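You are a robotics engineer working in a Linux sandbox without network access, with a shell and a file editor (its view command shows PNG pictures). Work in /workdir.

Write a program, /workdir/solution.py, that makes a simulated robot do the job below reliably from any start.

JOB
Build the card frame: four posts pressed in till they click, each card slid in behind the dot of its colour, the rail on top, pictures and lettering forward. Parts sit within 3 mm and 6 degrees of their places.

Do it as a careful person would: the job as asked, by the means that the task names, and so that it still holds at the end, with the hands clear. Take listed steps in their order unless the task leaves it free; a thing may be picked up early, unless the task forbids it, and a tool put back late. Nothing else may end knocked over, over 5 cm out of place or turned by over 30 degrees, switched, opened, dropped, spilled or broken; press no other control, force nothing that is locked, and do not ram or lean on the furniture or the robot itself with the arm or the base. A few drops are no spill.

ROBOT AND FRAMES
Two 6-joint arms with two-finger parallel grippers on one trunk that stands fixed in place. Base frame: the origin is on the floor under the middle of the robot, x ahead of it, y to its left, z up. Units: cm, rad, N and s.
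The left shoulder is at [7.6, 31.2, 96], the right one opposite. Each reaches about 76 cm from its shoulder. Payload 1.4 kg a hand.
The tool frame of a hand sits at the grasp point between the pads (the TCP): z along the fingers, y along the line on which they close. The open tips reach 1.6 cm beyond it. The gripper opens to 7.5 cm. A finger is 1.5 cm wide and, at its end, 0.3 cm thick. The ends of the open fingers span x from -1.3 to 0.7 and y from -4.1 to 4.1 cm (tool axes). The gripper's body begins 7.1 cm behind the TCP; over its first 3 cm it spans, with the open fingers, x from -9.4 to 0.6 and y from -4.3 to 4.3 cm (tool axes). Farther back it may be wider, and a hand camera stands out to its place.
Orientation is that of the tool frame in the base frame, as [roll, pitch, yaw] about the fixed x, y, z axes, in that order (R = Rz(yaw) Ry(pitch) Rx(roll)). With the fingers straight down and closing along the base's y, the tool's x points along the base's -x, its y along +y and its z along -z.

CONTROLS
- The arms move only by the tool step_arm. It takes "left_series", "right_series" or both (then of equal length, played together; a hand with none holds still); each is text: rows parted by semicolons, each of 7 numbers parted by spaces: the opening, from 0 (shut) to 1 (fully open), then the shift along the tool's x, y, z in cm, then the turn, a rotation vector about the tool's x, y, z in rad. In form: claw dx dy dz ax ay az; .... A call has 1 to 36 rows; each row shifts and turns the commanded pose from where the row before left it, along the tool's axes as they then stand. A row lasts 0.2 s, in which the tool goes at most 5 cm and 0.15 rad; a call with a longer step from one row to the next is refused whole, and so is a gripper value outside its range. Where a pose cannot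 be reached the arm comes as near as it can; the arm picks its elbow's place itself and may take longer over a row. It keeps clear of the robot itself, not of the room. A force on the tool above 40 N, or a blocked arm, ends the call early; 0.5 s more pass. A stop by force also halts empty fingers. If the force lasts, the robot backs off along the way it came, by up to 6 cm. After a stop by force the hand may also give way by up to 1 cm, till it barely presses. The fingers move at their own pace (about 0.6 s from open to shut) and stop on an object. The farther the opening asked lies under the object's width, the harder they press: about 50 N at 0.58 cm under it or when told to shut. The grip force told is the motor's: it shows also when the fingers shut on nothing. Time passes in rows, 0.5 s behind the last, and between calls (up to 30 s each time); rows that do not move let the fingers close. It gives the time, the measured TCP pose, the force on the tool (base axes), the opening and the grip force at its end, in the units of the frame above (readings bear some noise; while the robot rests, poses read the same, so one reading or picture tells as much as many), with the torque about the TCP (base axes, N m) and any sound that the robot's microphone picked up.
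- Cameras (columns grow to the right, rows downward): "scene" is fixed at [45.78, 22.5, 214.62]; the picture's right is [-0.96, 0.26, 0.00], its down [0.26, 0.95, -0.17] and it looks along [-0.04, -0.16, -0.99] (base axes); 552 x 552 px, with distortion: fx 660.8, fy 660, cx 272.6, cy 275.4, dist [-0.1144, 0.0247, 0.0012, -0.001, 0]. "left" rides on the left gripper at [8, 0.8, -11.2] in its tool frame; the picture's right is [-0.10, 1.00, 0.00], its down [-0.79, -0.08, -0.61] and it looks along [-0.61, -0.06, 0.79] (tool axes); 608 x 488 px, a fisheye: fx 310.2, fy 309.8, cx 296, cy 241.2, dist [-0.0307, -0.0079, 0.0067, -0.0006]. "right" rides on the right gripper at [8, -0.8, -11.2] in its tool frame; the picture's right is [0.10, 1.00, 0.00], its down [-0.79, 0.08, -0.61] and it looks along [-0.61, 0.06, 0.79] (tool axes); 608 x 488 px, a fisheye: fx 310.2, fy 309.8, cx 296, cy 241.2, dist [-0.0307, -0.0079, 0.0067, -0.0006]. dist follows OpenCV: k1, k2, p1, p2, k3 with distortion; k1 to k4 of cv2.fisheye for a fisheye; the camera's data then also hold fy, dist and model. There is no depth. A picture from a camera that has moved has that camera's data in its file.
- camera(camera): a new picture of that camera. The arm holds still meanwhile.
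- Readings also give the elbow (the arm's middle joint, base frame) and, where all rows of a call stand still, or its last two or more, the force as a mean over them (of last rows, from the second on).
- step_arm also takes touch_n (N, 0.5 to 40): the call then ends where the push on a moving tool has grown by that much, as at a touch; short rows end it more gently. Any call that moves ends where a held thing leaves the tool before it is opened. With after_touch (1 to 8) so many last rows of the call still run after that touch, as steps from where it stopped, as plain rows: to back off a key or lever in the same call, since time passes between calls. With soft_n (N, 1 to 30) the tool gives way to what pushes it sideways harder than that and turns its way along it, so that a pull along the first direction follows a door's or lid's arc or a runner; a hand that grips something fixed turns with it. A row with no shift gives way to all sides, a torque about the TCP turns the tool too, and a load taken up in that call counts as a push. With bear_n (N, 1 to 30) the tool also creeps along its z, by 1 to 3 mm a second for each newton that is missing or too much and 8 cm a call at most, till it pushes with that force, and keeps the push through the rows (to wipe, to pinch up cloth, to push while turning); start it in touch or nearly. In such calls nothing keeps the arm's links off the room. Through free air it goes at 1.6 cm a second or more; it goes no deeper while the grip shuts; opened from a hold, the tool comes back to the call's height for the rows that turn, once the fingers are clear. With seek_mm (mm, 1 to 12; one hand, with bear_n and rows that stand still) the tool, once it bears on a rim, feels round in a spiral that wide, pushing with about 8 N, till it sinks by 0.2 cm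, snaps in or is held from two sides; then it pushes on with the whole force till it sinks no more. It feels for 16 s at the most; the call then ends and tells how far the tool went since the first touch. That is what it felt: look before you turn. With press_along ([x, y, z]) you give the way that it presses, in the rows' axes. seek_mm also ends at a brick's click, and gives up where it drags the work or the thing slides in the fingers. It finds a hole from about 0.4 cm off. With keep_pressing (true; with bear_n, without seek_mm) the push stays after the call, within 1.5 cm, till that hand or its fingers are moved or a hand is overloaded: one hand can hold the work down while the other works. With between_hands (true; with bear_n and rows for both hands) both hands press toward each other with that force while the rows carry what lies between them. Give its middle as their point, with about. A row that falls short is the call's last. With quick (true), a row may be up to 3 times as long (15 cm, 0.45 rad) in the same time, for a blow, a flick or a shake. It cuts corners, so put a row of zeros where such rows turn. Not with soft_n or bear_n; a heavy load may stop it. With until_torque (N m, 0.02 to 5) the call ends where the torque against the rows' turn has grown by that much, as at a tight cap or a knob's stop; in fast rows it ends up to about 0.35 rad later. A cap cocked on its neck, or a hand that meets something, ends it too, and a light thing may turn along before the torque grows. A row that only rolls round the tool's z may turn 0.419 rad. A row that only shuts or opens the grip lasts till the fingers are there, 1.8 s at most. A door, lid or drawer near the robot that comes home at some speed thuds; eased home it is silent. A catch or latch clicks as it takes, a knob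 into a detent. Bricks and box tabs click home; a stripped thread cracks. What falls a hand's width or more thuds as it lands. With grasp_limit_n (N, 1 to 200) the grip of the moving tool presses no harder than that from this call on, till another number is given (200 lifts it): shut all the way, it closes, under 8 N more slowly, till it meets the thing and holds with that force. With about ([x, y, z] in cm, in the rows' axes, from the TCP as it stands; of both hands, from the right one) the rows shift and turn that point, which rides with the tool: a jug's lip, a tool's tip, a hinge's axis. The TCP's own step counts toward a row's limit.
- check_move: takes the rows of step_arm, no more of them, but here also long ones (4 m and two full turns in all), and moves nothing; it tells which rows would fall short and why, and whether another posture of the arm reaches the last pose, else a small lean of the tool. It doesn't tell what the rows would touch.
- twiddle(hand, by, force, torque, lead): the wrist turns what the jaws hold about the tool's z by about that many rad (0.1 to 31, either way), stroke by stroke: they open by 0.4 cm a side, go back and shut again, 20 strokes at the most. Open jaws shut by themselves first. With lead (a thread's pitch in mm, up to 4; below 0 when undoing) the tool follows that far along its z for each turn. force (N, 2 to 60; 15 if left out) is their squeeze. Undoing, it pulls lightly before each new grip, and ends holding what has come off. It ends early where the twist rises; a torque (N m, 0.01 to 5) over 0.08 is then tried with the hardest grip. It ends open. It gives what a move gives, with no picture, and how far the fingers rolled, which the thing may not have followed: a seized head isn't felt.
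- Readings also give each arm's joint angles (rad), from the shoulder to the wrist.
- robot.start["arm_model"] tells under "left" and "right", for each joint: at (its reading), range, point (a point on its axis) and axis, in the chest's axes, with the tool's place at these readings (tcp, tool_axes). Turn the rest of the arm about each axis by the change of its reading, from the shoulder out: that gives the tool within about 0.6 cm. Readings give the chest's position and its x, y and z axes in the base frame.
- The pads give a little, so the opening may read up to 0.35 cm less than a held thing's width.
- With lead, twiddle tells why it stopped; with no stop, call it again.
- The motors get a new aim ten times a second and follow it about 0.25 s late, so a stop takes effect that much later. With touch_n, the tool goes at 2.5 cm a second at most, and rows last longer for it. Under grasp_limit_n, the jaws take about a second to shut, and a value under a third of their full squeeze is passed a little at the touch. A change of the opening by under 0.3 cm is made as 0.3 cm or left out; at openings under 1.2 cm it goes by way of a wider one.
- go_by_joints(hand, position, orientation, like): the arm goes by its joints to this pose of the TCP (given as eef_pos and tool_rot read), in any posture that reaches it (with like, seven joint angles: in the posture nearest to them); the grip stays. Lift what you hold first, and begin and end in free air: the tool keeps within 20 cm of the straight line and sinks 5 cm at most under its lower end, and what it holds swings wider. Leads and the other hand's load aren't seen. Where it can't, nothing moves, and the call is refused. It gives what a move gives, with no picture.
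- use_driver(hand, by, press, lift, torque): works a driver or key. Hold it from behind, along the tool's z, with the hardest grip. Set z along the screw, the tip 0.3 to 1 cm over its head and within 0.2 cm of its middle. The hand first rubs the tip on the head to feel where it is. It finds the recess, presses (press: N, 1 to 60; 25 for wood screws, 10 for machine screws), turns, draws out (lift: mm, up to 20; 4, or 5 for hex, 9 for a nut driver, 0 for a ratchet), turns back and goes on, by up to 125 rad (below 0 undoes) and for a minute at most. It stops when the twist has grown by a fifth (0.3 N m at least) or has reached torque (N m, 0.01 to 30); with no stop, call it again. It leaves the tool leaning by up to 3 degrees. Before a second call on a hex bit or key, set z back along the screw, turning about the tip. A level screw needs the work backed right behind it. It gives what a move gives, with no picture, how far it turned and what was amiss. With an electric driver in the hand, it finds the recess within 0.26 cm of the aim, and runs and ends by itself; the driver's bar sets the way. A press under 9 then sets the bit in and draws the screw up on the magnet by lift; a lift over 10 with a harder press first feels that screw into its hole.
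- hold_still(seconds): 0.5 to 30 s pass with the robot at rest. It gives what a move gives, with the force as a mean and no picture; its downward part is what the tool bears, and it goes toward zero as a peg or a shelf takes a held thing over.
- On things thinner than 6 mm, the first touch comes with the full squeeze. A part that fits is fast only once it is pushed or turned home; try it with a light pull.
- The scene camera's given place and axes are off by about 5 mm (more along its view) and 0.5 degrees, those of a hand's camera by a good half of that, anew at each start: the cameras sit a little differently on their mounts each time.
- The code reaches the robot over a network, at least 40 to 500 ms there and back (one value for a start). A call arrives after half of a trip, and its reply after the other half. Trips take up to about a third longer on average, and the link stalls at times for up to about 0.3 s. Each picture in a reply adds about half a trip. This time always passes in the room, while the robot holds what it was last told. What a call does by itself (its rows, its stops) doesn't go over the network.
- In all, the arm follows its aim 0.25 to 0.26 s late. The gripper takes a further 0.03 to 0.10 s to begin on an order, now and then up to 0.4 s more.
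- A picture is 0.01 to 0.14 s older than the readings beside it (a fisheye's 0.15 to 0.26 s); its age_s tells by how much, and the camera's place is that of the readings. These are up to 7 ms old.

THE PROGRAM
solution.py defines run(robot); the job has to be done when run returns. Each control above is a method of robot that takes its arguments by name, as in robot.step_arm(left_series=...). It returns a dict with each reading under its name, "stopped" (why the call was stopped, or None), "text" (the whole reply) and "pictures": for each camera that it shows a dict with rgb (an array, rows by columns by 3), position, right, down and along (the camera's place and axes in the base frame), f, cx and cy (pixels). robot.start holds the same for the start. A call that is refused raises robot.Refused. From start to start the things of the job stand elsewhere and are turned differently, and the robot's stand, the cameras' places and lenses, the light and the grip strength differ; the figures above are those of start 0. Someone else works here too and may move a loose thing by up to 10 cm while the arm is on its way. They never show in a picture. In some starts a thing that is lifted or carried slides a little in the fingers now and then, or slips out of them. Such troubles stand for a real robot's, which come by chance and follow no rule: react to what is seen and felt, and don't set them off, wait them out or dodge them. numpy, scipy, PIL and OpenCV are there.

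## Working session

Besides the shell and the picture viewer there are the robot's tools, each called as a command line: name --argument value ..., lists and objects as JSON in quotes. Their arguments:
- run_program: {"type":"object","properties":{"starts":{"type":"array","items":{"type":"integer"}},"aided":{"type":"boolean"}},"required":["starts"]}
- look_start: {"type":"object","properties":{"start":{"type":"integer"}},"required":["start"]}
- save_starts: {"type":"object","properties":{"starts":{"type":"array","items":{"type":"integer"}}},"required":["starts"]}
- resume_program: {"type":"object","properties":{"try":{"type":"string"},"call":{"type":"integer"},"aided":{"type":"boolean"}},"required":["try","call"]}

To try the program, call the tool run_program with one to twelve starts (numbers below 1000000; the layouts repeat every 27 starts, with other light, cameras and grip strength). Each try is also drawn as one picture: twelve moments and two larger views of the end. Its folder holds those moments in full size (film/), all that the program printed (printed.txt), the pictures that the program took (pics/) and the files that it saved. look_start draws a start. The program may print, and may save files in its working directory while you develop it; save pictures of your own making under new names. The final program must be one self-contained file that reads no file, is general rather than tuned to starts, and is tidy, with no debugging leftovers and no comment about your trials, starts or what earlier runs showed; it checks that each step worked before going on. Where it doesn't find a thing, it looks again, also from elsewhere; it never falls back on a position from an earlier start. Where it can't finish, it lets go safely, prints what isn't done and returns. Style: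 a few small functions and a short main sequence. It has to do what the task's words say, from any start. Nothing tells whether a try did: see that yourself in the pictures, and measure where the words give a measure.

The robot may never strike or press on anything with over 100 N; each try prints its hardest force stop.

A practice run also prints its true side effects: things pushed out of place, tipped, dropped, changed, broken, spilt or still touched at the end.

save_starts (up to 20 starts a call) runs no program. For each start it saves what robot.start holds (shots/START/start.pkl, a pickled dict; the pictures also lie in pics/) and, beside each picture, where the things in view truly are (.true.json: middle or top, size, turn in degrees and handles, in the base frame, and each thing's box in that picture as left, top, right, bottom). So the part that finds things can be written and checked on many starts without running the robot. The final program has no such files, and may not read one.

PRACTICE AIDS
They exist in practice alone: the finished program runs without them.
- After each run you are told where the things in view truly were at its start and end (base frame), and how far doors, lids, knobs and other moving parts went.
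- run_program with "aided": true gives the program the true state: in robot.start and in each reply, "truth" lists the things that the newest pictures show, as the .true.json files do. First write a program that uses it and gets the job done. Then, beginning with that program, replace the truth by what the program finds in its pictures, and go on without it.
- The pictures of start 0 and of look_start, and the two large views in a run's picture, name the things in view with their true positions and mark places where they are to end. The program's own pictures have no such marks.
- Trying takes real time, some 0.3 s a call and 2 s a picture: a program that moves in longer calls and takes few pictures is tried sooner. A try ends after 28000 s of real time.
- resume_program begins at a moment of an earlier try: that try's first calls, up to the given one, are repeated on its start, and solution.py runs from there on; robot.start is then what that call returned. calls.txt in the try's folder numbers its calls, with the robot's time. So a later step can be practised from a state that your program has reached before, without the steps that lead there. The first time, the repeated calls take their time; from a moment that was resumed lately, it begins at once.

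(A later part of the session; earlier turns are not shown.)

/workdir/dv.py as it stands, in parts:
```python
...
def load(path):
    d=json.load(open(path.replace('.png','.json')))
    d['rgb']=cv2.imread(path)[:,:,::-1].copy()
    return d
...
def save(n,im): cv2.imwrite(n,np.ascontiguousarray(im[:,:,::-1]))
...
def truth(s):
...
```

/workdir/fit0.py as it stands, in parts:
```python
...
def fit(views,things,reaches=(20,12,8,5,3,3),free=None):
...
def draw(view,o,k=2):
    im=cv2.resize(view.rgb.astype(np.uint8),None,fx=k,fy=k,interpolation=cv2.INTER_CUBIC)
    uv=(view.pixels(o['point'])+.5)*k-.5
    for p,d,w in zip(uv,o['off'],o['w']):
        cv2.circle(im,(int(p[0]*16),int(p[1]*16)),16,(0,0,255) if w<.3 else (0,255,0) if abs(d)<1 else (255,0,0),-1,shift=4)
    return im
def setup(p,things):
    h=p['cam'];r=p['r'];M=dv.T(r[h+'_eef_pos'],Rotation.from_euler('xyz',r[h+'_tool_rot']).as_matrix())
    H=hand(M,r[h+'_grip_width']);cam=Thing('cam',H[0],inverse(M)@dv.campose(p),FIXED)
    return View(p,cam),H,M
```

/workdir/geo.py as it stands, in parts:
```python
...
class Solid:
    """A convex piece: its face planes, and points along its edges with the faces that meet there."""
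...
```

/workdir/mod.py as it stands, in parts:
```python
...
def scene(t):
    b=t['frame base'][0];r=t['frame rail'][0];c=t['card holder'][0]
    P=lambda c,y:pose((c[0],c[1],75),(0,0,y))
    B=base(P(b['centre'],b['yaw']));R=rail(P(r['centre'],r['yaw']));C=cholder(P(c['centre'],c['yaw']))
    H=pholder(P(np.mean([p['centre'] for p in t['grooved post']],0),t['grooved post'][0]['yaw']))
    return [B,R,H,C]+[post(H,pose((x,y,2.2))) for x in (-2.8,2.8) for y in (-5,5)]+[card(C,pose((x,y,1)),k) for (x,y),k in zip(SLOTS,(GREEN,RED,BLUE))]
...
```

View /workdir/v/f0.png

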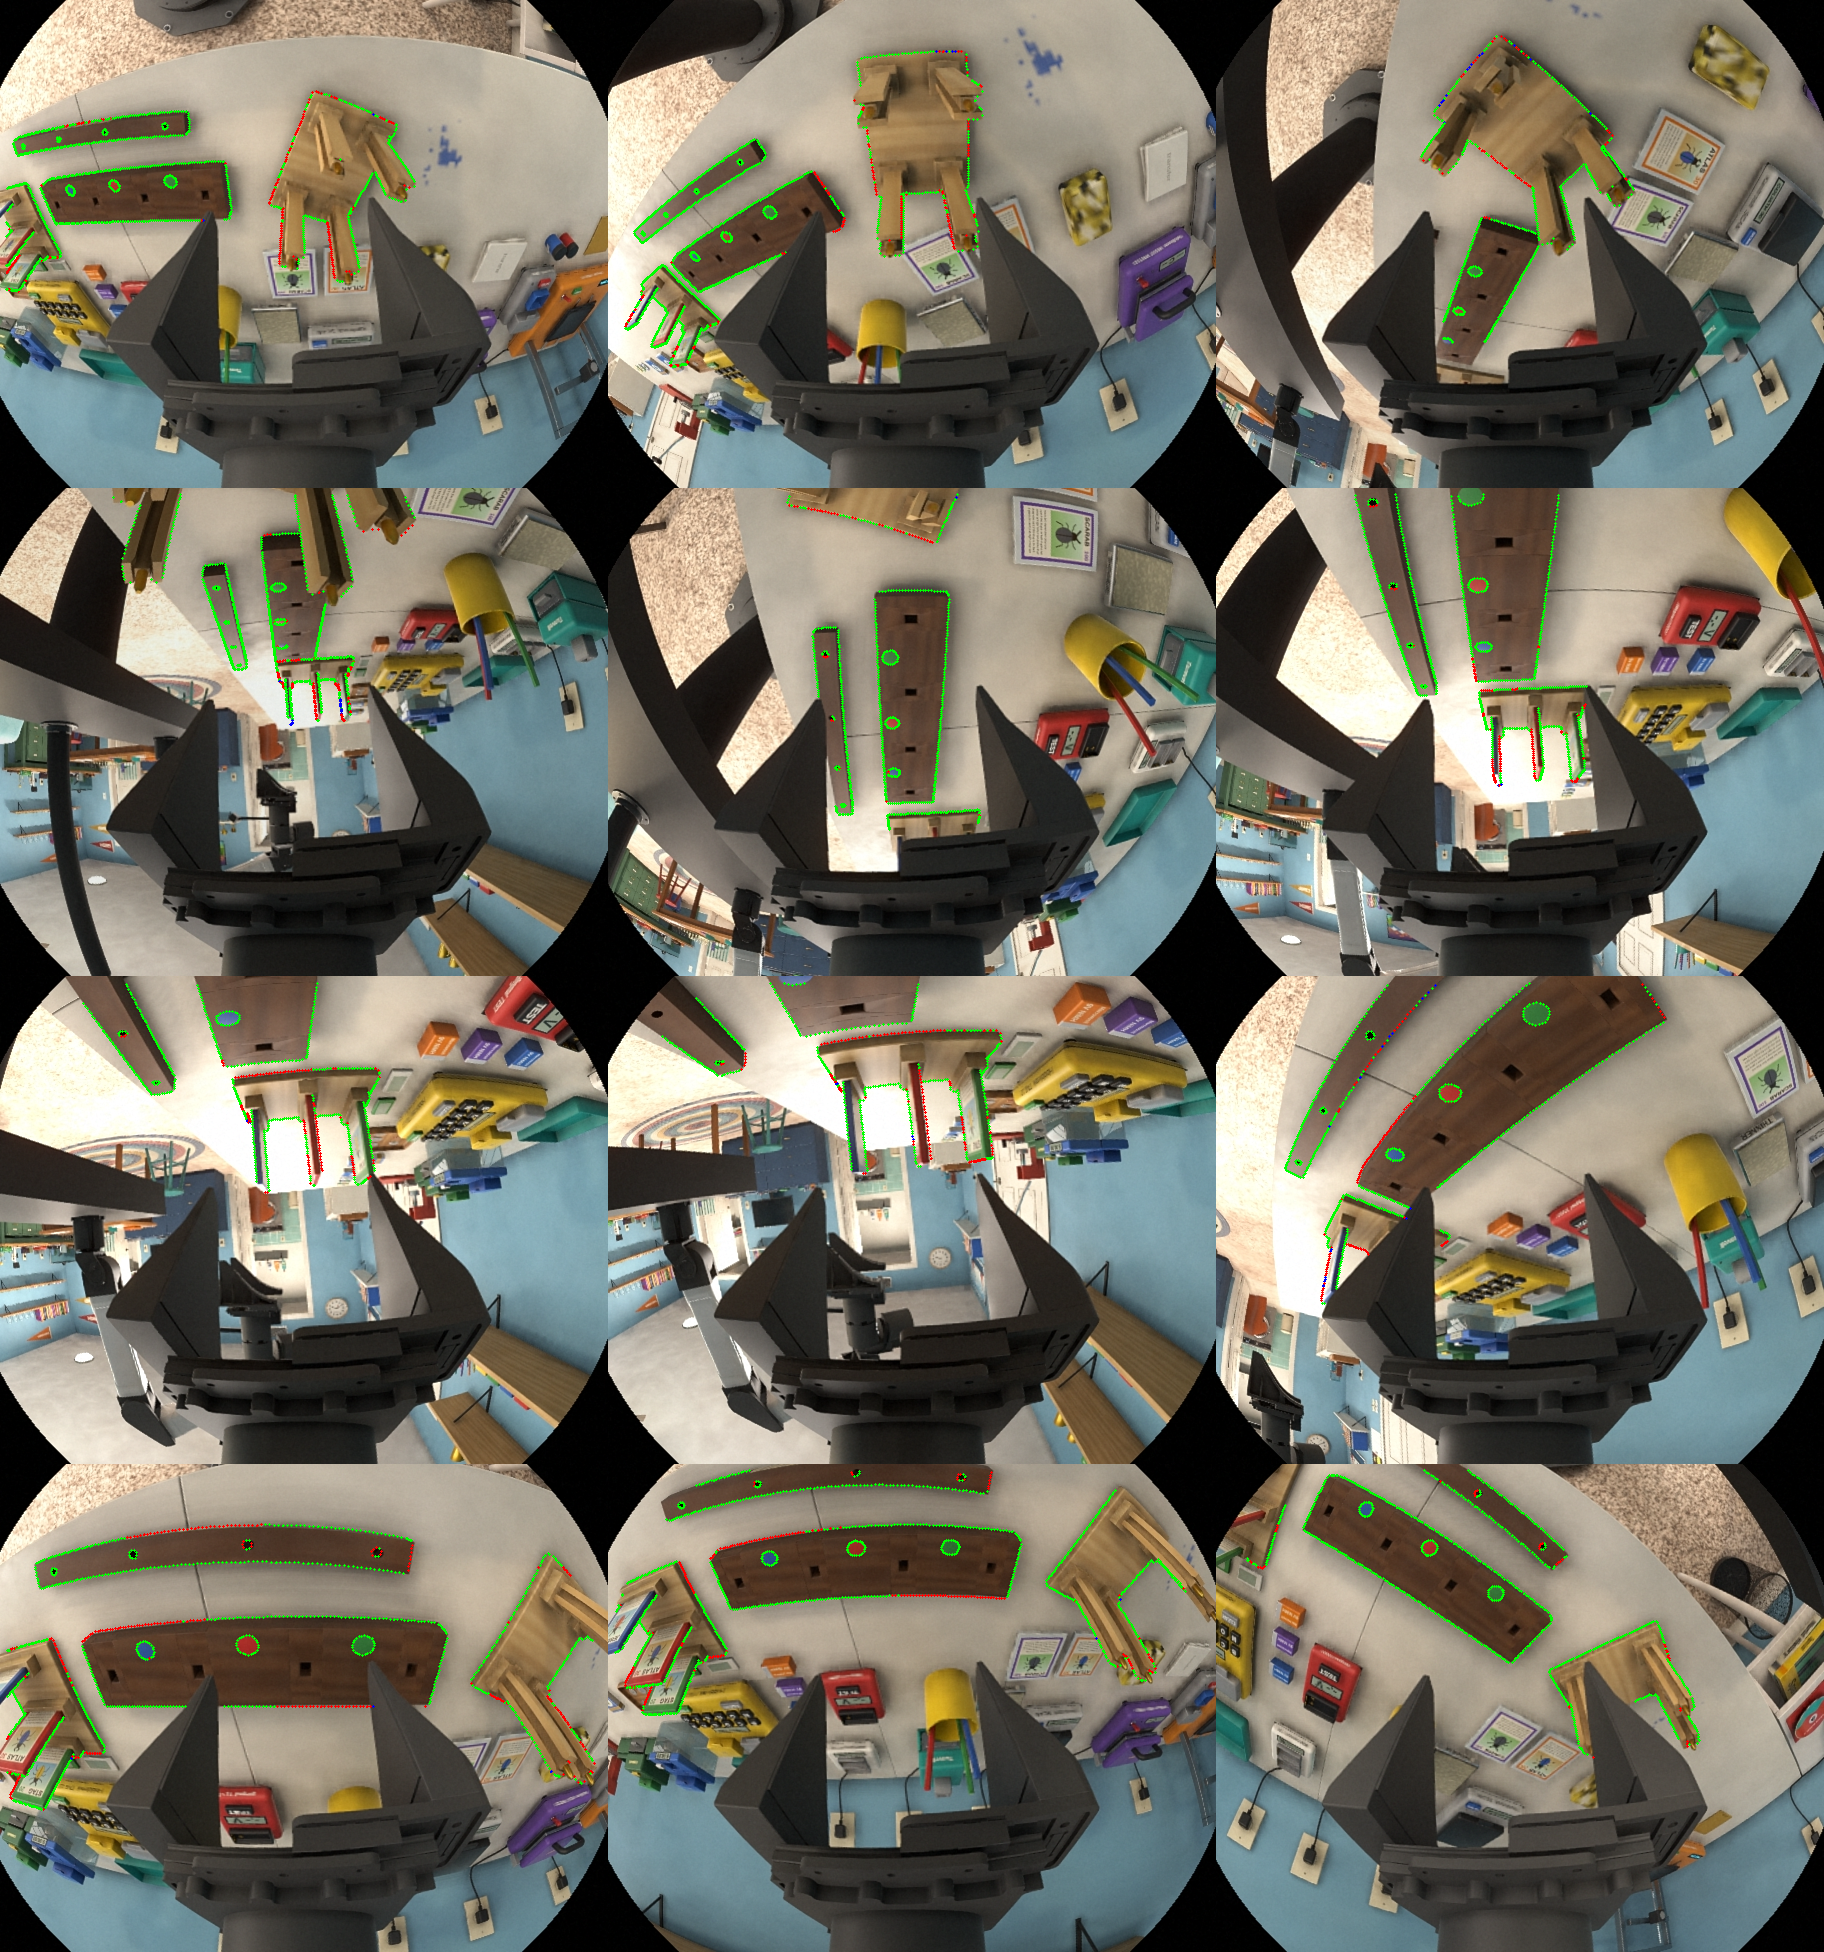

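View /workdir/start0/pics/000_scene.png

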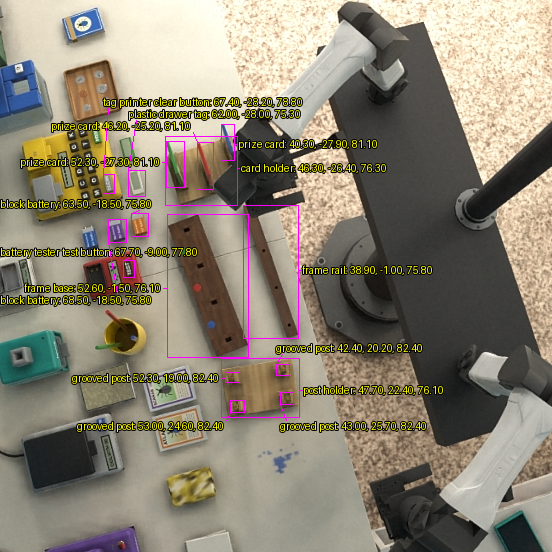

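```bash
cd /workdir && cat shots/0/pics/000_scene.true.json | head -c 5000; cat tab.py; python3 tab.py
```

```text
{"time_s": 0.0, "things": [{"name": "frame base", "centre": [52.6, -1.5, 76.1], "size": [30.0, 7.0, 2.2], "yaw": 96.0, "tilt": 0, "foot_top_z": [75.0, 77.2], "box": [167, 214, 248, 357]}, {"name": "prize card", "centre": [52.3, -27.3, 81.1], "size": [7.4, 0.7, 10.2], "yaw": -87.0, "tilt": 0, "foot_top_z": [76.0, 86.2], "box": [166, 141, 184, 187]}, {"name": "prize card", "centre": [46.2, -25.2, 81.1], "size": [7.4, 0.7, 10.2], "yaw": -87.0, "tilt": 0, "foot_top_z": [76.0, 86.2], "box": [197, 142, 213, 189]}, {"name": "prize card", "centre": [40.3, -27.9, 81.1], "size": [7.4, 0.7, 10.2], "yaw": -87.0, "tilt": 0, "foot_top_z": [76.0, 86.2], "box": [221, 124, 234, 160]}, {"name": "frame rail", "centre": [38.9, -1.0, 75.8], "size": [30.0, 2.4, 1.7], "yaw": -87.0, "tilt": 0, "foot_top_z": [75.0, 76.7], "box": [243, 205, 298, 338]}, {"name": "grooved post", "centre": [43.0, 25.7, 82.4], "size": [1.7, 2.0, 12.7], "yaw": -97.0, "tilt": 0, "foot_top_z": [76.1, 88.8], "box": [280, 392, 293, 404]}, {"name": "grooved post", "centre": [53.0, 24.6, 82.4], "size": [1.7, 2.0, 12.7], "yaw": -97.0, "tilt": 0, "foot_top_z": [76.1, 88.8], "box": [230, 400, 244, 412]}, {"name": "grooved post", "centre": [42.4, 20.2, 82.4], "size": [1.7, 2.0, 12.7], "yaw": -97.0, "tilt": 0, "foot_top_z": [76.1, 88.8], "box": [276, 364, 289, 375]}, {"name": "grooved post", "centre": [52.3, 19.0, 82.4], "size": [1.7, 2.0, 12.7], "yaw": -97.0, "tilt": 0, "foot_top_z": [76.1, 88.8], "box": [225, 372, 239, 382]}, {"name": "card holder", "centre": [46.3, -26.4, 76.3], "size": [11.6, 15.6, 2.6], "yaw": -87.0, "tilt": 0, "foot_top_z": [75.0, 77.6], "box": [165, 136, 237, 205]}, {"name": "block battery",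 "centre": [63.5, -18.5, 75.8], "size": [4.8, 2.6, 1.7], "yaw": -90.0, "tilt": 0, "foot_top_z": [75.0, 76.7], "box": [131, 213, 148, 236]}, {"name": "plastic drawer tag", "centre": [62.0, -28.0, 75.3], "size": [5.6, 2.6, 0.6], "yaw": -90.0, "tilt": 0, "foot_top_z": [75.0, 75.6], "box": [128, 170, 145, 196]}, {"name": "battery tester test button", "centre": [67.7, -9.0, 77.8], "handles": [[67.7, -9.0, 78.2]], "moves": "slides", "axis": [0.0, 0.0, -1.0], "now": -0.0, "shut_open": [0.0, 0.3], "box": [123, 260, 134, 277]}, {"name": "post holder", "centre": [47.7, 22.4, 76.1], "size": [10.0, 15.0, 2.2], "yaw": -97.0, "tilt": 0, "foot_top_z": [75.0, 77.2], "box": [221, 358, 299, 417]}, {"name": "block battery", "centre": [68.5, -18.5, 75.8], "size": [4.8, 2.6, 1.7], "yaw": -90.0, "tilt": 0, "foot_top_z": [75.0, 76.7], "box": [108, 219, 126, 242]}, {"name": "tag printer clear button", "centre": [67.4, -28.2, 78.8], "handles": [[67.4, -28.2, 79.2]], "moves": "slides", "axis": [0.0, 0.0, -1.0], "now": -0.0, "shut_open": [0.0, 0.3], "box": [103, 174, 114, 193]}]}import json,pickle
for s in range(27):
    T={}
    seen=set()
    for c in ['scene','left','right']:
        d=json.load(open(f'shots/{s}/pics/000_{c}.true.json'))
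        for t in d['things']:
            k=(t['name'],tuple(t['centre']))
            if k in seen: continue
            seen.add(k)
            T.setdefault(t['name'],[]).append(t)
    st=pickle.load(open(f'shots/{s}/start.pkl','rb'))
    print('==',s, st['left_eef_pos'], st['right_eef_pos'], st['pictures']['scene']['position'], st['chest position'])
    for n in ['frame base','frame rail','post holder','card holder','grooved post','prize card']:
        ts=T.get(n,[])
        print('  ',n, [(t['centre'],t['yaw']) for t in ts], ts[0]['size'] if ts else None, ts[0]['foot_top_z'] if ts else None)
    print('   other', [n for n in T if n not in ['frame base','frame rail','post holder','card holder','grooved post','prize card']])
== 0 [25.39, 47.11, 102.52] [31.22, -11.71, 97.23] [ 45.78  22.5  214.62] [-0.0, -0.0, 95.99]
   frame base [([52.6, -1.5, 76.1], 96.0)] [30.0, 7.0, 2.2] [75.0, 77.2]
   frame rail [([38.9, -1.0, 75.8], -87.0)] [30.0, 2.4, 1.7] [75.0, 76.7]
   post holder [([47.7, 22.4, 76.1], -97.0)] [10.0, 15.0, 2.2] [75.0, 77.2]
   card holder [([46.3, -26.4, 76.3], -87.0)] [11.6, 15.6, 2.6] [75.0, 77.6]
   grooved post [([43.0, 25.7, 82.4], -97.0), ([53.0, 24.6, 82.4], -97.0), ([42.4, 20.2, 82.4], -97.0), ([52.3, 19.0, 82.4], -97.0)] [1.7, 2.0, 12.7] [76.1, 88.8]
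   prize card [([52.3, -27.3, 81.1], -87.0), ([46.2, -25.2, 81.1], -87.0), ([40.3, -27.9, 81.1], -87.0)] [7.4, 0.7, 10.2] [76.0, 86.2]
   other ['block battery', 'plastic drawer tag', 'battery tester test button', 'tag printer clear button']
== 1 [22.42, 50.69, 96.94] [29.37, -41.48, 96.91] [ 31.24  11.29 185.16] [0.0, 0.01, 96.0]
   frame base [([44.0, 6.1, 76.1], -95.0)] [30.0, 7.0, 2.2] [75.0, 77.2]
   frame rail [([34.0, 3.2, 75.8], -98.0)] [30.0, 2.4, 1.7] [75.0, 76.7]
   post holder [([43.3, 33.6, 76.1], -115.0)] [10.0, 15.0, 2.2] [75.0, 77.2]
   card holder [([46.1, -20.7, 76.3], -93.0)] [11.6, 15.6, 2.6] [75.0, 77.6]
   grooved post [([39.9, 38.2, 82.4], -115.0), ([49.0, 34.1, 82.4], -115.0), ([37.6, 33.1, 82.4], -115.0), ([46.7, 29.0, 82.4], -115.0)] [1.7, 2.0, 12.7] [76.1, 88.8]
   prize card [([52.1, -22.2, 81.1], -93.0), ([46.2, -19.5, 81.1], -93.0), ([40.1, -21.7, 81.1], -93.0)] [7.4, 0.7, 10.2] [76.0, 86.2]
   other ['quarter coin', 'nickel coin', 'plastic drawer tag', 'coin dish']
== 2 [22.15, 50.9, 97.03] [27.16, -2.02, 97.13] [ 60.23   8.76 173.9 ] [0.0, -0.01, 95.99]
   frame base [([46.5, 6.4, 76.1], -87.0)] [30.0, 7.0, 2.2] [75.0, 77.2]
   frame rail [([34.1, 6.9, 75.8], -82.0)] [30.0, 2.4, 1.7] [75.0, 76.7]
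   post holder [([42.2, 31.8, 76.1], -103.0)] [10.0, 15.0, 2.2] [75.0, 77.2]
   card holder [([40.7, -19.4, 76.3], -103.0)] [11.6, 15.6, 2.6] [75.0, 77.6]
   grooved post [([38.0, 35.7, 82.4], -103.0), ([47.7, 33.4, 82.4], -103.0), ([36.7, 30.2, 82.4], -103.0), ([46.4, 28.0, 82.4], -103.0)] [1.7, 2.0, 12.7] [76.1, 88.8]
   prize card [([46.2, -21.9, 81.1], -103.0), ([41.0, -18.2, 81.1], -103.0), ([34.6, -19.2, 81.1], -103.0)] [7.4, 0.7, 10.2] [76.0, 86.2]
   other ['block battery', 'plastic drawer tag', 'battery tester test button', 'tag printer clear button']
== 3 [21.46, 51.58, 97.01] [29.65, -40.44, 96.9] [ 19.95  -6.65 184.11] [-0.01, 0.01, 96.01]
   frame base [([50.0, 7.1, 76.1], -95.0)] [30.0, 7.0, 2.2] [75.0, 77.2]
   frame rail [([38.7, 8.4, 75.8], -85.0)] [30.0, 2.4, 1.7] [75.0, 76.7]
   post holder [([45.2, 34.7, 76.1], -83.0)] [10.0, 15.0, 2.2] [75.0, 77.2]
   card holder [([51.0, -16.0, 76.3], -93.0)] [11.6, 15.6, 2.6] [75.0, 77.6]
   grooved post [([39.9, 36.9, 82.4], -83.0), ([49.8, 38.1, 82.4], -83.0), ([40.6, 31.3, 82.4], -83.0), ([50.5, 32.5, 82.4], -83.0)] [1.7, 2.0, 12.7] [76.1, 88.8]
   prize card [([56.9, -17.6, 81.1], -93.0), ([51.0, -14.8, 81.1], -93.0), ([44.9, -16.8, 81.1], -93.0)] [7.4, 0.7, 10.2] [76.0, 86.2]
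   other ['quarter coin', 'nickel coin', 'plastic drawer tag', 'coin dish']
== 4 [29.9, 14.83, 97.07] [26.65, -45.62, 101.32] [ 32.6   24.73 209.09] [-0.01, 0.0, 96.01]
   frame base [([46.3, -3.1, 76.1], -91.0)] [30.0, 7.0, 2.2] [75.0, 77.2]
   frame rail [([33.4, -2.2, 75.8], -97.0)] [30.0, 2.4, 1.7] [75.0, 76.7]
   post holder [([39.7, 22.5, 76.1], -99.0)] [10.0, 15.0, 2.2] [75.0, 77.2]
   card holder [([43.6, -30.7, 76.3], -103.0)] [11.6, 15.6, 2.6] [75.0, 77.6]
   grooved post [([35.2, 26.1, 82.4], -99.0), ([45.1, 24.6, 82.4], -99.0), ([34.3, 20.5, 82.4], -99.0), ([44.2, 19.0, 82.4], -99.0)] [1.7, 2.0, 12.7] [76.1, 88.8]
   prize card [([49.1, -33.3, 81.1], -103.0), ([43.8, -29.6, 81.1], -103.0), ([37.5, -30.5, 81.1], -103.0)] [7.4, 0.7, 10.2] [76.0, 86.2]
   other ['colored pencil', 'cased trading card', 'plastic drawer tag']
== 5 [25.58, 46.85, 102.28] [30.67, -13.05, 97.07] [ 51.84  -4.8  178.38] [-0.01, 0.01, 96.0]
   frame base [([52.2, -3.5, 76.1], -98.0)] [30.0, 7.0, 2.2] [75.0, 77.2]
   frame rail [([36.8, -3.8, 75.8], -92.0)] [30.0, 2.4, 1.7] [75.0, 76.7]
   post holder [([47.7, 23.3, 76.1], -78.0)] [10.0, 15.0, 2.2] [75.0, 77.2]
   card holder [([44.6, -28.1, 76.3], -83.0)] [11.6, 15.6, 2.6] [75.0, 77.6]
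   grooved post [([42.2, 25.0, 82.4], -78.0), ([52.0, 27.1, 82.4], -78.0), ([43.3, 19.5, 82.4], -78.0), ([53.1, 21.6, 82.4], -78.0)] [1.7, 2.0, 12.7] [76.1, 88.8]
   prize card [([50.7, -28.6, 81.1], -83.0), ([44.4, -26.9, 81.1], -83.0), ([38.8, -30.0, 81.1], -83.0)] [7.4, 0.7, 10.2] [76.0, 86.2]
   other ['block battery', 'plastic drawer tag', 'battery tester test button', 'tag printer clear button']
== 6 [26.22, 46.21, 102.53] [30.5, -13.15, 97.05] [ 38.66  -3.43 183.36] [-0.02, 0.0, 96.01]
   frame base [([52.5, -2.4, 76.1], -93.0)] [30.0, 7.0, 2.2] [75.0, 77.2]
   frame rail [([37.7, -6.5, 75.8], -89.0)] [30.0, 2.4, 1.7] [75.0, 76.7]
   post holder [([46.4, 21.2, 76.1], -100.0)] [10.0, 15.0, 2.2] [75.0, 77.2]
   card holder [([48.0, -30.8, 76.3], -97.0)] [11.6, 15.6, 2.6] [75.0, 77.6]
   grooved post [([42.0, 24.9, 82.4], -100.0), ([51.8, 23.1, 82.4], -100.0), ([41.0, 19.4, 82.4], -100.0), ([50.8, 17.6, 82.4], -100.0)] [1.7, 2.0, 12.7] [76.1, 88.8]
   prize card [([53.8, -32.7, 81.1], -97.0), ([48.2, -29.6, 81.1], -97.0), ([41.9, -31.3, 81.1], -97.0)] [7.4, 0.7, 10.2] [76.0, 86.2]
   other ['block battery', 'plastic drawer tag', 'battery tester test button', 'tag printer clear button']
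== 7 [29.53, 41.62, 101.32] [33.72, -20.37, 97.09] [ 18.47  -9.43 216.75] [0.01, 0.01, 96.01]
   frame base [([41.9, -14.2, 76.1], -81.0)] [30.0, 7.0, 2.2] [75.0, 77.2]
   frame rail [([30.3, -11.1, 75.8], -97.0)] [30.0, 2.4, 1.7] [75.0, 76.7]
   post holder [] None None
   card holder [([36.8, -38.7, 76.3], -80.0)] [11.6, 15.6, 2.6] [75.0, 77.6]
   grooved post [([36.4, 13.5, 82.4], -89.0), ([46.4, 13.6, 82.4], -89.0), ([36.5, 7.9, 82.4], -89.0), ([46.5, 8.0, 82.4], -89.0)] [1.7, 2.0, 12.7] [76.1, 88.8]
   prize card [([42.9, -38.9, 81.1], -80.0), ([36.6, -37.6, 81.1], -80.0), ([31.1, -41.0, 81.1], -80.0)] [7.4, 0.7, 10.2] [76.0, 86.2]
   other ['block battery', 'battery tester test button', 'colored pencil', 'plastic drawer tag']
== 8 [31.91, 23.05, 99.62] [25.57, -8.96, 101.86] [ 62.5    5.42 206.91] [-0.01, 0.01, 96.0]
   frame base [([45.5, 1.0, 76.1], -92.0)] [30.0, 7.0, 2.2] [75.0, 77.2]
   frame rail [([34.4, 4.1, 75.8], -96.0)] [30.0, 2.4, 1.7] [75.0, 76.7]
   post holder [([42.5, 28.8, 76.1], -69.0)] [10.0, 15.0, 2.2] [75.0, 77.2]
   card holder [([44.7, -23.1, 76.3], -101.0)] [11.6, 15.6, 2.6] [75.0, 77.6]
   grooved post [([36.8, 29.7, 82.4], -69.0), ([46.2, 33.2, 82.4], -69.0), ([38.8, 24.4, 82.4], -69.0), ([48.2, 28.0, 82.4], -69.0)] [1.7, 2.0, 12.7] [76.1, 88.8]
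   prize card [([50.4, -25.5, 81.1], -101.0), ([45.0, -22.0, 81.1], -101.0), ([38.6, -23.1, 81.1], -101.0)] [7.4, 0.7, 10.2] [76.0, 86.2]
   other ['colored pencil', 'cased trading card']
== 9 [25.86, 47.22, 97.01] [31.26, -11.34, 97.06] [ 44.93  27.16 179.24] [0.0, -0.0, 96.0]
   frame base [([56.4, -2.5, 76.1], -85.0)] [30.0, 7.0, 2.2] [75.0, 77.2]
   frame rail [([45.7, -3.1, 75.8], -102.0)] [30.0, 2.4, 1.7] [75.0, 76.7]
   post holder [([48.6, 22.0, 76.1], -95.0)] [10.0, 15.0, 2.2] [75.0, 77.2]
   card holder [([54.0, -26.8, 76.3], -85.0)] [11.6, 15.6, 2.6] [75.0, 77.6]
   grooved post [([43.9, 25.3, 82.4], -95.0), ([53.9, 24.4, 82.4], -95.0), ([43.4, 19.7, 82.4], -95.0), ([53.3, 18.8, 82.4], -95.0)] [1.7, 2.0, 12.7] [76.1, 88.8]
   prize card [([60.1, -27.5, 81.1], -85.0), ([53.9, -25.6, 81.1], -85.0), ([48.1, -28.5, 81.1], -85.0)] [7.4, 0.7, 10.2] [76.0, 86.2]
   other ['block battery']
== 10 [32.79, 28.05, 102.59] [29.9, -39.75, 96.76] [ 34.99 -20.16 179.98] [0.01, -0.0, 95.99]
   frame base [([47.6, 8.6, 76.1], -92.0)] [30.0, 7.0, 2.2] [75.0, 77.2]
   frame rail [([39.5, 9.9, 75.8], -94.0)] [30.0, 2.4, 1.7] [75.0, 76.7]
   post holder [([42.0, 35.2, 76.1], -77.0)] [10.0, 15.0, 2.2] [75.0, 77.2]
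   card holder [([40.7, -20.0, 76.3], -82.0)] [11.6, 15.6, 2.6] [75.0, 77.6]
   grooved post [([36.5, 36.8, 82.4], -77.0), ([46.2, 39.1, 82.4], -77.0), ([37.8, 31.3, 82.4], -77.0), ([47.5, 33.6, 82.4], -77.0)] [1.7, 2.0, 12.7] [76.1, 88.8]
   prize card [([46.8, -20.4, 81.1], -82.0), ([40.5, -18.8, 81.1], -82.0), ([34.9, -22.0, 81.1], -82.0)] [7.4, 0.7, 10.2] [76.0, 86.2]
   other ['quarter coin', 'nickel coin', 'plastic drawer tag', 'colored pencil']
== 11 [28.73, 42.57, 96.79] [23.37, -50.03, 99.17] [ 16.94 -31.76 179.26] [-0.0, 0.0, 96.01]
   frame base [([49.0, -14.8, 76.1], -93.0)] [30.0, 7.0, 2.2] [75.0, 77.2]
   frame rail [([41.0, -12.2, 75.8], -93.0)] [30.0, 2.4, 1.7] [75.0, 76.7]
   post holder [([43.8, 13.5, 76.1], -64.0)] [10.0, 15.0, 2.2] [75.0, 77.2]
   card holder [([42.1, -39.4, 76.3], -96.0)] [11.6, 15.6, 2.6] [75.0, 77.6]
   grooved post [([38.1, 13.8, 82.4], -64.0), ([47.1, 18.1, 82.4], -64.0), ([40.5, 8.8, 82.4], -64.0), ([49.5, 13.1, 82.4], -64.0)] [1.7, 2.0, 12.7] [76.1, 88.8]
   prize card [([48.0, -41.2, 81.1], -96.0), ([42.2, -38.2, 81.1], -96.0), ([36.0, -39.9, 81.1], -96.0)] [7.4, 0.7, 10.2] [76.0, 86.2]
   other ['transfer coaster', 'plastic drawer tag', 'sponge', 'paint mixer run button']
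== 12 [29.94, 14.63, 97.18] [26.36, -8.14, 102.23] [ 47.85  23.2  171.4 ] [0.03, -0.0, 96.01]
   frame base [([50.8, 0.5, 76.1], 96.0)] [30.0, 7.0, 2.2] [75.0, 77.2]
   frame rail [([39.1, -1.1, 75.8], -82.0)] [30.0, 2.4, 1.7] [75.0, 76.7]
   post holder [([44.9, 29.7, 76.1], -101.0)] [10.0, 15.0, 2.2] [75.0, 77.2]
   card holder [([47.4, -24.7, 76.3], -86.0)] [11.6, 15.6, 2.6] [75.0, 77.6]
   grooved post [([40.5, 33.4, 82.4], -101.0), ([50.3, 31.5, 82.4], -101.0), ([39.4, 27.9, 82.4], -101.0), ([49.2, 26.0, 82.4], -101.0)] [1.7, 2.0, 12.7] [76.1, 88.8]
   prize card [([53.5, -25.6, 81.1], -86.0), ([47.3, -23.5, 81.1], -86.0), ([41.5, -26.3, 81.1], -86.0)] [7.4, 0.7, 10.2] [76.0, 86.2]
   other ['colored pencil', 'cased trading card']
== 13 [28.14, 43.69, 99.78] [34.5, -19.5, 97.11] [ 25.74  -8.23 220.63] [0.02, -0.0, 95.98]
   frame base [([47.6, -8.4, 76.1], -91.0)] [30.0, 7.0, 2.2] [75.0, 77.2]
   frame rail [([33.2, -9.3, 75.8], -96.0)] [30.0, 2.4, 1.7] [75.0, 76.7]
   post holder [] None None
   card holder [([43.8, -37.4, 76.3], -97.0)] [11.6, 15.6, 2.6] [75.0, 77.6]
   grooved post [([35.5, 19.7, 82.4], -98.0), ([45.4, 18.3, 82.4], -98.0), ([34.7, 14.2, 82.4], -98.0), ([44.6, 12.8, 82.4], -98.0)] [1.7, 2.0, 12.7] [76.1, 88.8]
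   prize card [([49.5, -39.4, 81.1], -97.0), ([43.9, -36.2, 81.1], -97.0), ([37.7, -37.8, 81.1], -97.0)] [7.4, 0.7, 10.2] [76.0, 86.2]
   other ['block battery', 'plastic drawer tag', 'battery tester test button', 'tag printer clear button', 'tag printer m button']
== 14 [24.36, 48.54, 96.98] [28.01, -44.04, 99.25] [ 15.23 -25.8  179.1 ] [-0.0, 0.0, 96.0]
   frame base [([52.5, 1.1, 76.1], -103.0)] [30.0, 7.0, 2.2] [75.0, 77.2]
   frame rail [([40.9, -0.1, 75.8], -87.0)] [30.0, 2.4, 1.7] [75.0, 76.7]
   post holder [([47.5, 29.2, 76.1], -109.0)] [10.0, 15.0, 2.2] [75.0, 77.2]
   card holder [([47.3, -26.3, 76.3], -87.0)] [11.6, 15.6, 2.6] [75.0, 77.6]
   grooved post [([43.7, 33.5, 82.4], -109.0), ([53.1, 30.2, 82.4], -109.0), ([41.9, 28.2, 82.4], -109.0), ([51.3, 24.9, 82.4], -109.0)] [1.7, 2.0, 12.7] [76.1, 88.8]
   prize card [([53.3, -27.3, 81.1], -87.0), ([47.2, -25.1, 81.1], -87.0), ([41.3, -27.8, 81.1], -87.0)] [7.4, 0.7, 10.2] [76.0, 86.2]
   other ['quarter coin', 'plastic drawer tag', 'nickel coin']
== 15 [25.24, 9.87, 100.47] [31.37, -11.43, 97.14] [ 50.08  -2.01 173.46] [0.0, 0.01, 95.99]
   frame base [([52.7, -3.9, 76.1], -80.0)] [30.0, 7.0, 2.2] [75.0, 77.2]
   frame rail [([39.8, -1.5, 75.8], -82.0)] [30.0, 2.4, 1.7] [75.0, 76.7]
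   post holder [([45.6, 24.6, 76.1], -112.0)] [10.0, 15.0, 2.2] [75.0, 77.2]
   card holder [([47.0, -30.4, 76.3], -65.0)] [11.6, 15.6, 2.6] [75.0, 77.6]
   grooved post [([42.0, 29.1, 82.4], -112.0), ([51.3, 25.3, 82.4], -112.0), ([39.9, 23.9, 82.4], -112.0), ([49.1, 20.1, 82.4], -112.0)] [1.7, 2.0, 12.7] [76.1, 88.8]
   prize card [([52.9, -28.9, 81.1], -65.0), ([46.5, -29.3, 81.1], -65.0), ([42.0, -34.0, 81.1], -65.0)] [7.4, 0.7, 10.2] [76.0, 86.2]
   other ['block battery', 'plastic drawer tag', 'battery tester test button', 'tag printer clear button']
== 16 [23.94, 49.19, 97.11] [32.09, -9.3, 97.19] [ 36.16  -0.59 181.87] [0.0, -0.01, 95.99]
   frame base [([51.9, 2.5, 76.1], 104.0)] [30.0, 7.0, 2.2] [75.0, 77.2]
   frame rail [([38.6, -0.7, 75.8], -83.0)] [30.0, 2.4, 1.7] [75.0, 76.7]
   post holder [([49.0, 28.9, 76.1], -72.0)] [10.0, 15.0, 2.2] [75.0, 77.2]
   card holder [([49.7, -25.6, 76.3], -86.0)] [11.6, 15.6, 2.6] [75.0, 77.6]
   grooved post [([43.4, 30.0, 82.4], -72.0), ([52.8, 33.1, 82.4], -72.0), ([45.1, 24.7, 82.4], -72.0), ([54.6, 27.8, 82.4], -72.0)] [1.7, 2.0, 12.7] [76.1, 88.8]
   prize card [([55.8, -26.4, 81.1], -86.0), ([49.7, -24.4, 81.1], -86.0), ([43.8, -27.2, 81.1], -86.0)] [7.4, 0.7, 10.2] [76.0, 86.2]
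   other ['block battery', 'plastic drawer tag', 'battery tester test button', 'tag printer clear button']
== 17 [31.36, 10.99, 97.19] [34.19, -19.55, 97.06] [ 60.78  12.68 204.83] [-0.0, -0.0, 96.0]
   frame base [([49.3, -9.8, 76.1], -90.0)] [30.0, 7.0, 2.2] [75.0, 77.2]
   frame rail [([37.9, -3.3, 75.8], -78.0)] [30.0, 2.4, 1.7] [75.0, 76.7]
   post holder [([38.0, 19.5, 76.1], -89.0)] [10.0, 15.0, 2.2] [75.0, 77.2]
   card holder [([42.0, -33.5, 76.3], -88.0)] [11.6, 15.6, 2.6] [75.0, 77.6]
   grooved post [([32.9, 22.2, 82.4], -89.0), ([42.9, 22.4, 82.4], -89.0), ([33.0, 16.6, 82.4], -89.0), ([43.0, 16.8, 82.4], -89.0)] [1.7, 2.0, 12.7] [76.1, 88.8]
   prize card [([48.0, -34.5, 81.1], -88.0), ([42.0, -32.3, 81.1], -88.0), ([36.0, -34.9, 81.1], -88.0)] [7.4, 0.7, 10.2] [76.0, 86.2]
   other ['block battery', 'plastic drawer tag', 'battery tester test button', 'tag printer clear button']
== 18 [24.52, 48.96, 99.7] [25.99, -8.05, 100.06] [ 47.92  28.78 178.97] [-0.01, 0.01, 96.0]
   frame base [([44.9, 0.8, 76.1], -96.0)] [30.0, 7.0, 2.2] [75.0, 77.2]
   frame rail [([35.0, -0.5, 75.8], -88.0)] [30.0, 2.4, 1.7] [75.0, 76.7]
   post holder [([45.4, 27.5, 76.1], -81.0)] [10.0, 15.0, 2.2] [75.0, 77.2]
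   card holder [([44.8, -25.9, 76.3], -94.0)] [11.6, 15.6, 2.6] [75.0, 77.6]
   grooved post [([40.0, 29.4, 82.4], -81.0), ([49.9, 31.0, 82.4], -81.0), ([40.9, 23.9, 82.4], -81.0), ([50.8, 25.5, 82.4], -81.0)] [1.7, 2.0, 12.7] [76.1, 88.8]
   prize card [([50.7, -27.4, 81.1], -94.0), ([44.9, -24.7, 81.1], -94.0), ([38.7, -26.7, 81.1], -94.0)] [7.4, 0.7, 10.2] [76.0, 86.2]
   other ['block battery', 'plastic drawer tag', 'battery tester test button', 'sponge', 'transfer coaster']
== 19 [25.6, 47.5, 97.11] [31.1, -11.79, 97.18] [ 49.98  27.35 179.74] [0.02, 0.01, 96.0]
   frame base [([51.3, -4.3, 76.1], -91.0)] [30.0, 7.0, 2.2] [75.0, 77.2]
   frame rail [([43.4, 0.5, 75.8], -96.0)] [30.0, 2.4, 1.7] [75.0, 76.7]
   post holder [([49.7, 25.3, 76.1], -92.0)] [10.0, 15.0, 2.2] [75.0, 77.2]
   card holder [([48.6, -30.3, 76.3], -89.0)] [11.6, 15.6, 2.6] [75.0, 77.6]
   grooved post [([44.8, 28.2, 82.4], -92.0), ([54.8, 27.9, 82.4], -92.0), ([44.7, 22.6, 82.4], -92.0), ([54.6, 22.3, 82.4], -92.0)] [1.7, 2.0, 12.7] [76.1, 88.8]
   prize card [([54.6, -31.4, 81.1], -89.0), ([48.5, -29.1, 81.1], -89.0), ([42.6, -31.6, 81.1], -89.0)] [7.4, 0.7, 10.2] [76.0, 86.2]
   other ['block battery', 'plastic drawer tag', 'battery tester test button', 'tag printer clear button']
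== 20 [27.54, 44.38, 98.85] [34.1, -19.88, 97.17] [ 43.15 -20.61 177.54] [0.01, 0.0, 96.02]
   frame base [([47.3, -8.9, 76.1], 73.0)] [30.0, 7.0, 2.2] [75.0, 77.2]
   frame rail [([34.1, -7.3, 75.8], -93.0)] [30.0, 2.4, 1.7] [75.0, 76.7]
   post holder [] None None
   card holder [([42.3, -33.8, 76.3], -74.0)] [11.6, 15.6, 2.6] [75.0, 77.6]
   grooved post [([34.3, 17.8, 82.4], -77.0), ([44.1, 20.0, 82.4], -77.0), ([35.6, 12.3, 82.4], -77.0), ([45.3, 14.6, 82.4], -77.0)] [1.7, 2.0, 12.7] [76.1, 88.8]
   prize card [([48.4, -33.3, 81.1], -74.0), ([42.0, -32.6, 81.1], -74.0), ([36.8, -36.5, 81.1], -74.0)] [7.4, 0.7, 10.2] [76.0, 86.2]
   other ['block battery', 'plastic drawer tag', 'battery tester test button', 'tag printer clear button', 'tag printer m button']
== 21 [26.21, 7.1, 97.14] [36.36, -25.97, 97.07] [ 59.26  -8.23 207.41] [0.01, 0.01, 96.01]
   frame base [([40.9, -13.8, 76.1], -94.0)] [30.0, 7.0, 2.2] [75.0, 77.2]
   frame rail [([29.7, -12.8, 75.8], -95.0)] [30.0, 2.4, 1.7] [75.0, 76.7]
   post holder [([35.7, 14.3, 76.1], -88.0)] [10.0, 15.0, 2.2] [75.0, 77.2]
   card holder [([39.7, -38.5, 76.3], -103.0)] [11.6, 15.6, 2.6] [75.0, 77.6]
   grooved post [([30.7, 16.9, 82.4], -88.0), ([40.6, 17.2, 82.4], -88.0), ([30.8, 11.3, 82.4], -88.0), ([40.8, 11.6, 82.4], -88.0)] [1.7, 2.0, 12.7] [76.1, 88.8]
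   prize card [([45.2, -41.0, 81.1], -103.0), ([39.9, -37.3, 81.1], -103.0), ([33.5, -38.3, 81.1], -103.0)] [7.4, 0.7, 10.2] [76.0, 86.2]
   other ['block battery', 'plastic drawer tag', 'battery tester test button', 'tag printer clear button']
== 22 [30.63, 12.85, 97.12] [30.3, -13.68, 97.06] [ 46.66  15.7  207.34] [-0.02, -0.01, 96.0]
   frame base [([49.0, -2.7, 76.1], -92.0)] [30.0, 7.0, 2.2] [75.0, 77.2]
   frame rail [([36.1, 0.0, 75.8], -95.0)] [30.0, 2.4, 1.7] [75.0, 76.7]
   post holder [([38.0, 23.3, 76.1], -91.0)] [10.0, 15.0, 2.2] [75.0, 77.2]
   card holder [([43.6, -31.7, 76.3], -83.0)] [11.6, 15.6, 2.6] [75.0, 77.6]
   grooved post [([33.1, 26.2, 82.4], -91.0), ([43.1, 26.0, 82.4], -91.0), ([33.0, 20.6, 82.4], -91.0), ([43.0, 20.4, 82.4], -91.0)] [1.7, 2.0, 12.7] [76.1, 88.8]
   prize card [([49.7, -32.1, 81.1], -83.0), ([43.4, -30.5, 81.1], -83.0), ([37.7, -33.6, 81.1], -83.0)] [7.4, 0.7, 10.2] [76.0, 86.2]
   other ['block battery', 'colored pencil', 'plastic drawer tag', 'cased trading card', 'battery tester test button']
== 23 [24.26, 49.09, 97.01] [31.45, -11.13, 97.13] [ 54.99 -18.58 177.12] [0.01, 0.0, 95.99]
   frame base [([58.9, 1.7, 76.1], -102.0)] [30.0, 7.0, 2.2] [75.0, 77.2]
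   frame rail [([47.3, 4.9, 75.8], -97.0)] [30.0, 2.4, 1.7] [75.0, 76.7]
   post holder [([49.6, 27.2, 76.1], -86.0)] [10.0, 15.0, 2.2] [75.0, 77.2]
   card holder [([51.6, -24.7, 76.3], -93.0)] [11.6, 15.6, 2.6] [75.0, 77.6]
   grooved post [([44.4, 29.6, 82.4], -86.0), ([54.3, 30.3, 82.4], -86.0), ([44.8, 24.0, 82.4], -86.0), ([54.7, 24.8, 82.4], -86.0)] [1.7, 2.0, 12.7] [76.1, 88.8]
   prize card [([57.5, -26.3, 81.1], -93.0), ([51.6, -23.5, 81.1], -93.0), ([45.5, -25.6, 81.1], -93.0)] [7.4, 0.7, 10.2] [76.0, 86.2]
   other ['block battery', 'plastic drawer tag']
== 24 [29.03, 42.34, 96.8] [32.78, -21.86, 96.91] [ 28.04 -12.01 220.15] [-0.0, 0.0, 95.99]
   frame base [([42.9, -13.5, 76.1], -102.0)] [30.0, 7.0, 2.2] [75.0, 77.2]
   frame rail [([30.0, -9.4, 75.8], -81.0)] [30.0, 2.4, 1.7] [75.0, 76.7]
   post holder [] None None
   card holder [([40.0, -39.1, 76.3], -93.0)] [11.6, 15.6, 2.6] [75.0, 77.6]
   grooved post [([33.8, 15.6, 82.4], -84.0), ([43.7, 16.7, 82.4], -84.0), ([34.4, 10.1, 82.4], -84.0), ([44.3, 11.1, 82.4], -84.0)] [1.7, 2.0, 12.7] [76.1, 88.8]
   prize card [([45.9, -40.6, 81.1], -93.0), ([40.0, -37.9, 81.1], -93.0), ([33.9, -40.0, 81.1], -93.0)] [7.4, 0.7, 10.2] [76.0, 86.2]
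   other ['block battery', 'battery tester test button', 'plastic drawer tag', 'tag printer clear button', 'transfer coaster']
== 25 [25.86, 46.87, 97.11] [31.64, -10.84, 97.18] [ 44.28  -0.94 181.01] [-0.0, -0.01, 96.0]
   frame base [([52.3, -1.4, 76.1], 104.0)] [30.0, 7.0, 2.2] [75.0, 77.2]
   frame rail [([39.5, -1.8, 75.8], -99.0)] [30.0, 2.4, 1.7] [75.0, 76.7]
   post holder [([47.2, 22.1, 76.1], -100.0)] [10.0, 15.0, 2.2] [75.0, 77.2]
   card holder [([45.6, -31.5, 76.3], -79.0)] [11.6, 15.6, 2.6] [75.0, 77.6]
   grooved post [([42.7, 25.8, 82.4], -100.0), ([52.6, 24.0, 82.4], -100.0), ([41.8, 20.3, 82.4], -100.0), ([51.6, 18.5, 82.4], -100.0)] [1.7, 2.0, 12.7] [76.1, 88.8]
   prize card [([51.7, -31.5, 81.1], -79.0), ([45.3, -30.3, 81.1], -79.0), ([39.9, -33.8, 81.1], -79.0)] [7.4, 0.7, 10.2] [76.0, 86.2]
   other ['block battery', 'battery tester test button', 'plastic drawer tag', 'colored pencil']
== 26 [28.03, 44.12, 101.67] [29.99, -14.48, 97.1] [ 56.19  25.39 177.88] [0.0, -0.01, 95.98]
   frame base [([53.3, -9.5, 76.1], -75.0)] [30.0, 7.0, 2.2] [75.0, 77.2]
   frame rail [([38.1, -10.6, 75.8], -93.0)] [30.0, 2.4, 1.7] [75.0, 76.7]
   post holder [([48.1, 19.4, 76.1], -118.0)] [10.0, 15.0, 2.2] [75.0, 77.2]
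   card holder [([48.8, -36.3, 76.3], -81.0)] [11.6, 15.6, 2.6] [75.0, 77.6]
   grooved post [([45.0, 24.2, 82.4], -118.0), ([53.8, 19.5, 82.4], -118.0), ([42.4, 19.2, 82.4], -118.0), ([51.2, 14.6, 82.4], -118.0)] [1.7, 2.0, 12.7] [76.1, 88.8]
   prize card [([54.9, -36.5, 81.1], -81.0), ([48.6, -35.2, 81.1], -81.0), ([43.1, -38.5, 81.1], -81.0)] [7.4, 0.7, 10.2] [76.0, 86.2]
   other ['block battery', 'battery tester test button', 'plastic drawer tag', 'colored pencil']
```

```bash
cd /workdir && cat up.py; ls runs/*/pics | head -80; cat runs/006_start1/printed.txt | head -30
```

```text
import cv2,sys,numpy as np
# up.py out scale x0 y0 x1 y1 files...
out=sys.argv[1];k=float(sys.argv[2]);x0,y0,x1,y1=map(int,sys.argv[3:7])
ims=[cv2.resize(cv2.imread(f)[y0:y1,x0:x1],None,fx=k,fy=k,interpolation=cv2.INTER_CUBIC) for f in sys.argv[7:]]
n=len(ims);c=1 if n==1 else 2 if n<=4 else 3
while len(ims)%c: ims.append(ims[0]*0)
cv2.imwrite(out,np.vstack([np.hstack(ims[i:i+c]) for i in range(0,len(ims),c)]))
runs/002_start1/pics:
000_left.json
000_left.png
000_right.json
000_right.png
000_scene.json
000_scene.png

runs/004_start1/pics:
000_left.json
000_left.png
000_right.json
000_right.png
000_scene.json
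000_scene.png
021_left.json
021_left.png
024_left.json
024_left.png
026_left.json
026_left.png
028_right.json
028_right.png
031_right.json
031_right.png
033_right.json
033_right.png
035_right.json
035_right.png
037_scene.json
037_scene.png

runs/005_start1/pics:
000_left.json
000_left.png
000_right.json
000_right.png
000_scene.json
000_scene.png
003_left.json
003_left.png
007_left.json
007_left.png
010_left.json
010_left.png
014_left.json
014_left.png
017_left.json
017_left.png
021_left.json
021_left.png
024_left.json
024_left.png
027_left.json
027_left.png
031_left.json
031_left.png
034_left.json
034_left.png
038_left.json
038_left.png
041_left.json
041_left.png
045_left.json
045_left.png
048_left.json
048_left.png
052_right.json
052_right.png
055_right.json
055_right.png
059_right.json
059_right.png
062_right.json
062_right.png
066_right.json
066_right.png
069_right.json
069_right.png
073_right.json
left t 2.2 cmd [36. 33. 97.] err [-0.17  0.08  0.21] [-0.148 -0.373 -0.015] dq [ 0.223 -0.727  0.373 -0.013 -0.162 -0.237] [-3.6, 0.6, -1.4] 7.5 
left t 4.2 cmd [42. 31. 92.] err [-0.4   0.13  0.2 ] [-0.346  0.288 -0.014] dq [ 0.321 -0.716  0.646  0.352 -0.35  -0.337] [-4.5, 0.7, 0.0] 7.5 
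left t 6.1 cmd [41.5 31.2 87. ] err [ 0.18 -0.05  0.43] [-0.212 -0.533 -0.072] dq [ 0.01  -0.413 -0.483  0.359 -0.203 -0.081] [1.1, -0.3, 0.5] 2.64 
left t 7.9 cmd [41.5 31.2 84. ] err [ 0.19 -0.07  0.49] [-0.191 -0.353 -0.13 ] dq [-0.032 -0.373 -0.681  0.698 -0.185 -0.097] [0.5, -0.4, 0.9] 2.64 
left t 10.3 cmd [41.5 31.2 97. ] err [-0.14 -0.01 -0.64] [-0.162  1.087 -0.067] dq [ 0.05   0.692  0.592 -0.199 -0.178 -0.119] [-0.4, 0.4, -1.4] 2.64 
left t 12.6 cmd [37.  8. 95.] err [-0.48  0.21  0.14] [-0.088  0.39  -0.229] dq [-0.027 -0.927  0.925  0.249 -0.333 -0.136] [-3.2, 2.9, -1.0] 0.0 
left t 15.6 cmd [38.   7.  77.6] err [ 0.27 -0.25  0.69] [-0.696 -0.299 -0.097] dq [ 0.105 -0.711 -0.634  0.68  -0.426 -0.113] [0.7, 0.2, 1.4] 0.0 
left t 18.9 cmd [47.   6.  77.6] err [-6.15  0.65  0.37] [ 2.677 12.427 -3.032] dq [-1.85  -2.19   1.334 12.738 -4.713  0.082] [-12.2, 0.5, 9.2] 0.0 
left t 21.2 cmd [42.  6. 78.] err [-1.44  0.51 -0.16] [ 1.507  3.78  -0.96 ] dq [-0.148  0.054 -0.543  4.321 -1.219 -0.457] [-0.8, -0.4, 2.3] 0.0 
left t 23.2 cmd [38. 10. 97.] err [ 0.01 -0.05 -0.7 ] [0.587 0.619 0.188] dq [-0.132  0.903  0.312 -0.34   0.233  0.279] [-0.1, -0.7, -0.7] 0.0 
```

```bash
cd /workdir && ls runs/006_start1/pics/*.png; cat > t10.py <<'E'
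from fit0 import *
L=[e['pic'] for e in pickle.load(open(f'runs/006_start1/log.pkl','rb')) if 'pic' in e]
things=scene(dv.truth(1));ims=[]
for p in L[1:4]:
    v,H,M=setup(p,things)
    for t in H[1:]: t.solids=[Solid(s.corners,GREY,0) for s in t.solids]
    o=fit([v],things+H,(20,12,8,5,3,3),free=[H[0]])[0]
    im=draw(v,o,3);ims.append(im[0:1000,560:1300])
dv.save('v/a.png',np.hstack(ims))
E
python3 t10.py
```

```text
runs/006_start1/pics/000_left.png
runs/006_start1/pics/000_right.png
runs/006_start1/pics/000_scene.png
runs/006_start1/pics/003_left.png
runs/006_start1/pics/007_left.png
runs/006_start1/pics/010_left.png
runs/006_start1/pics/013_left.png
runs/006_start1/pics/019_left.png
runs/006_start1/pics/021_left.png
runs/006_start1/pics/025_left.png
```

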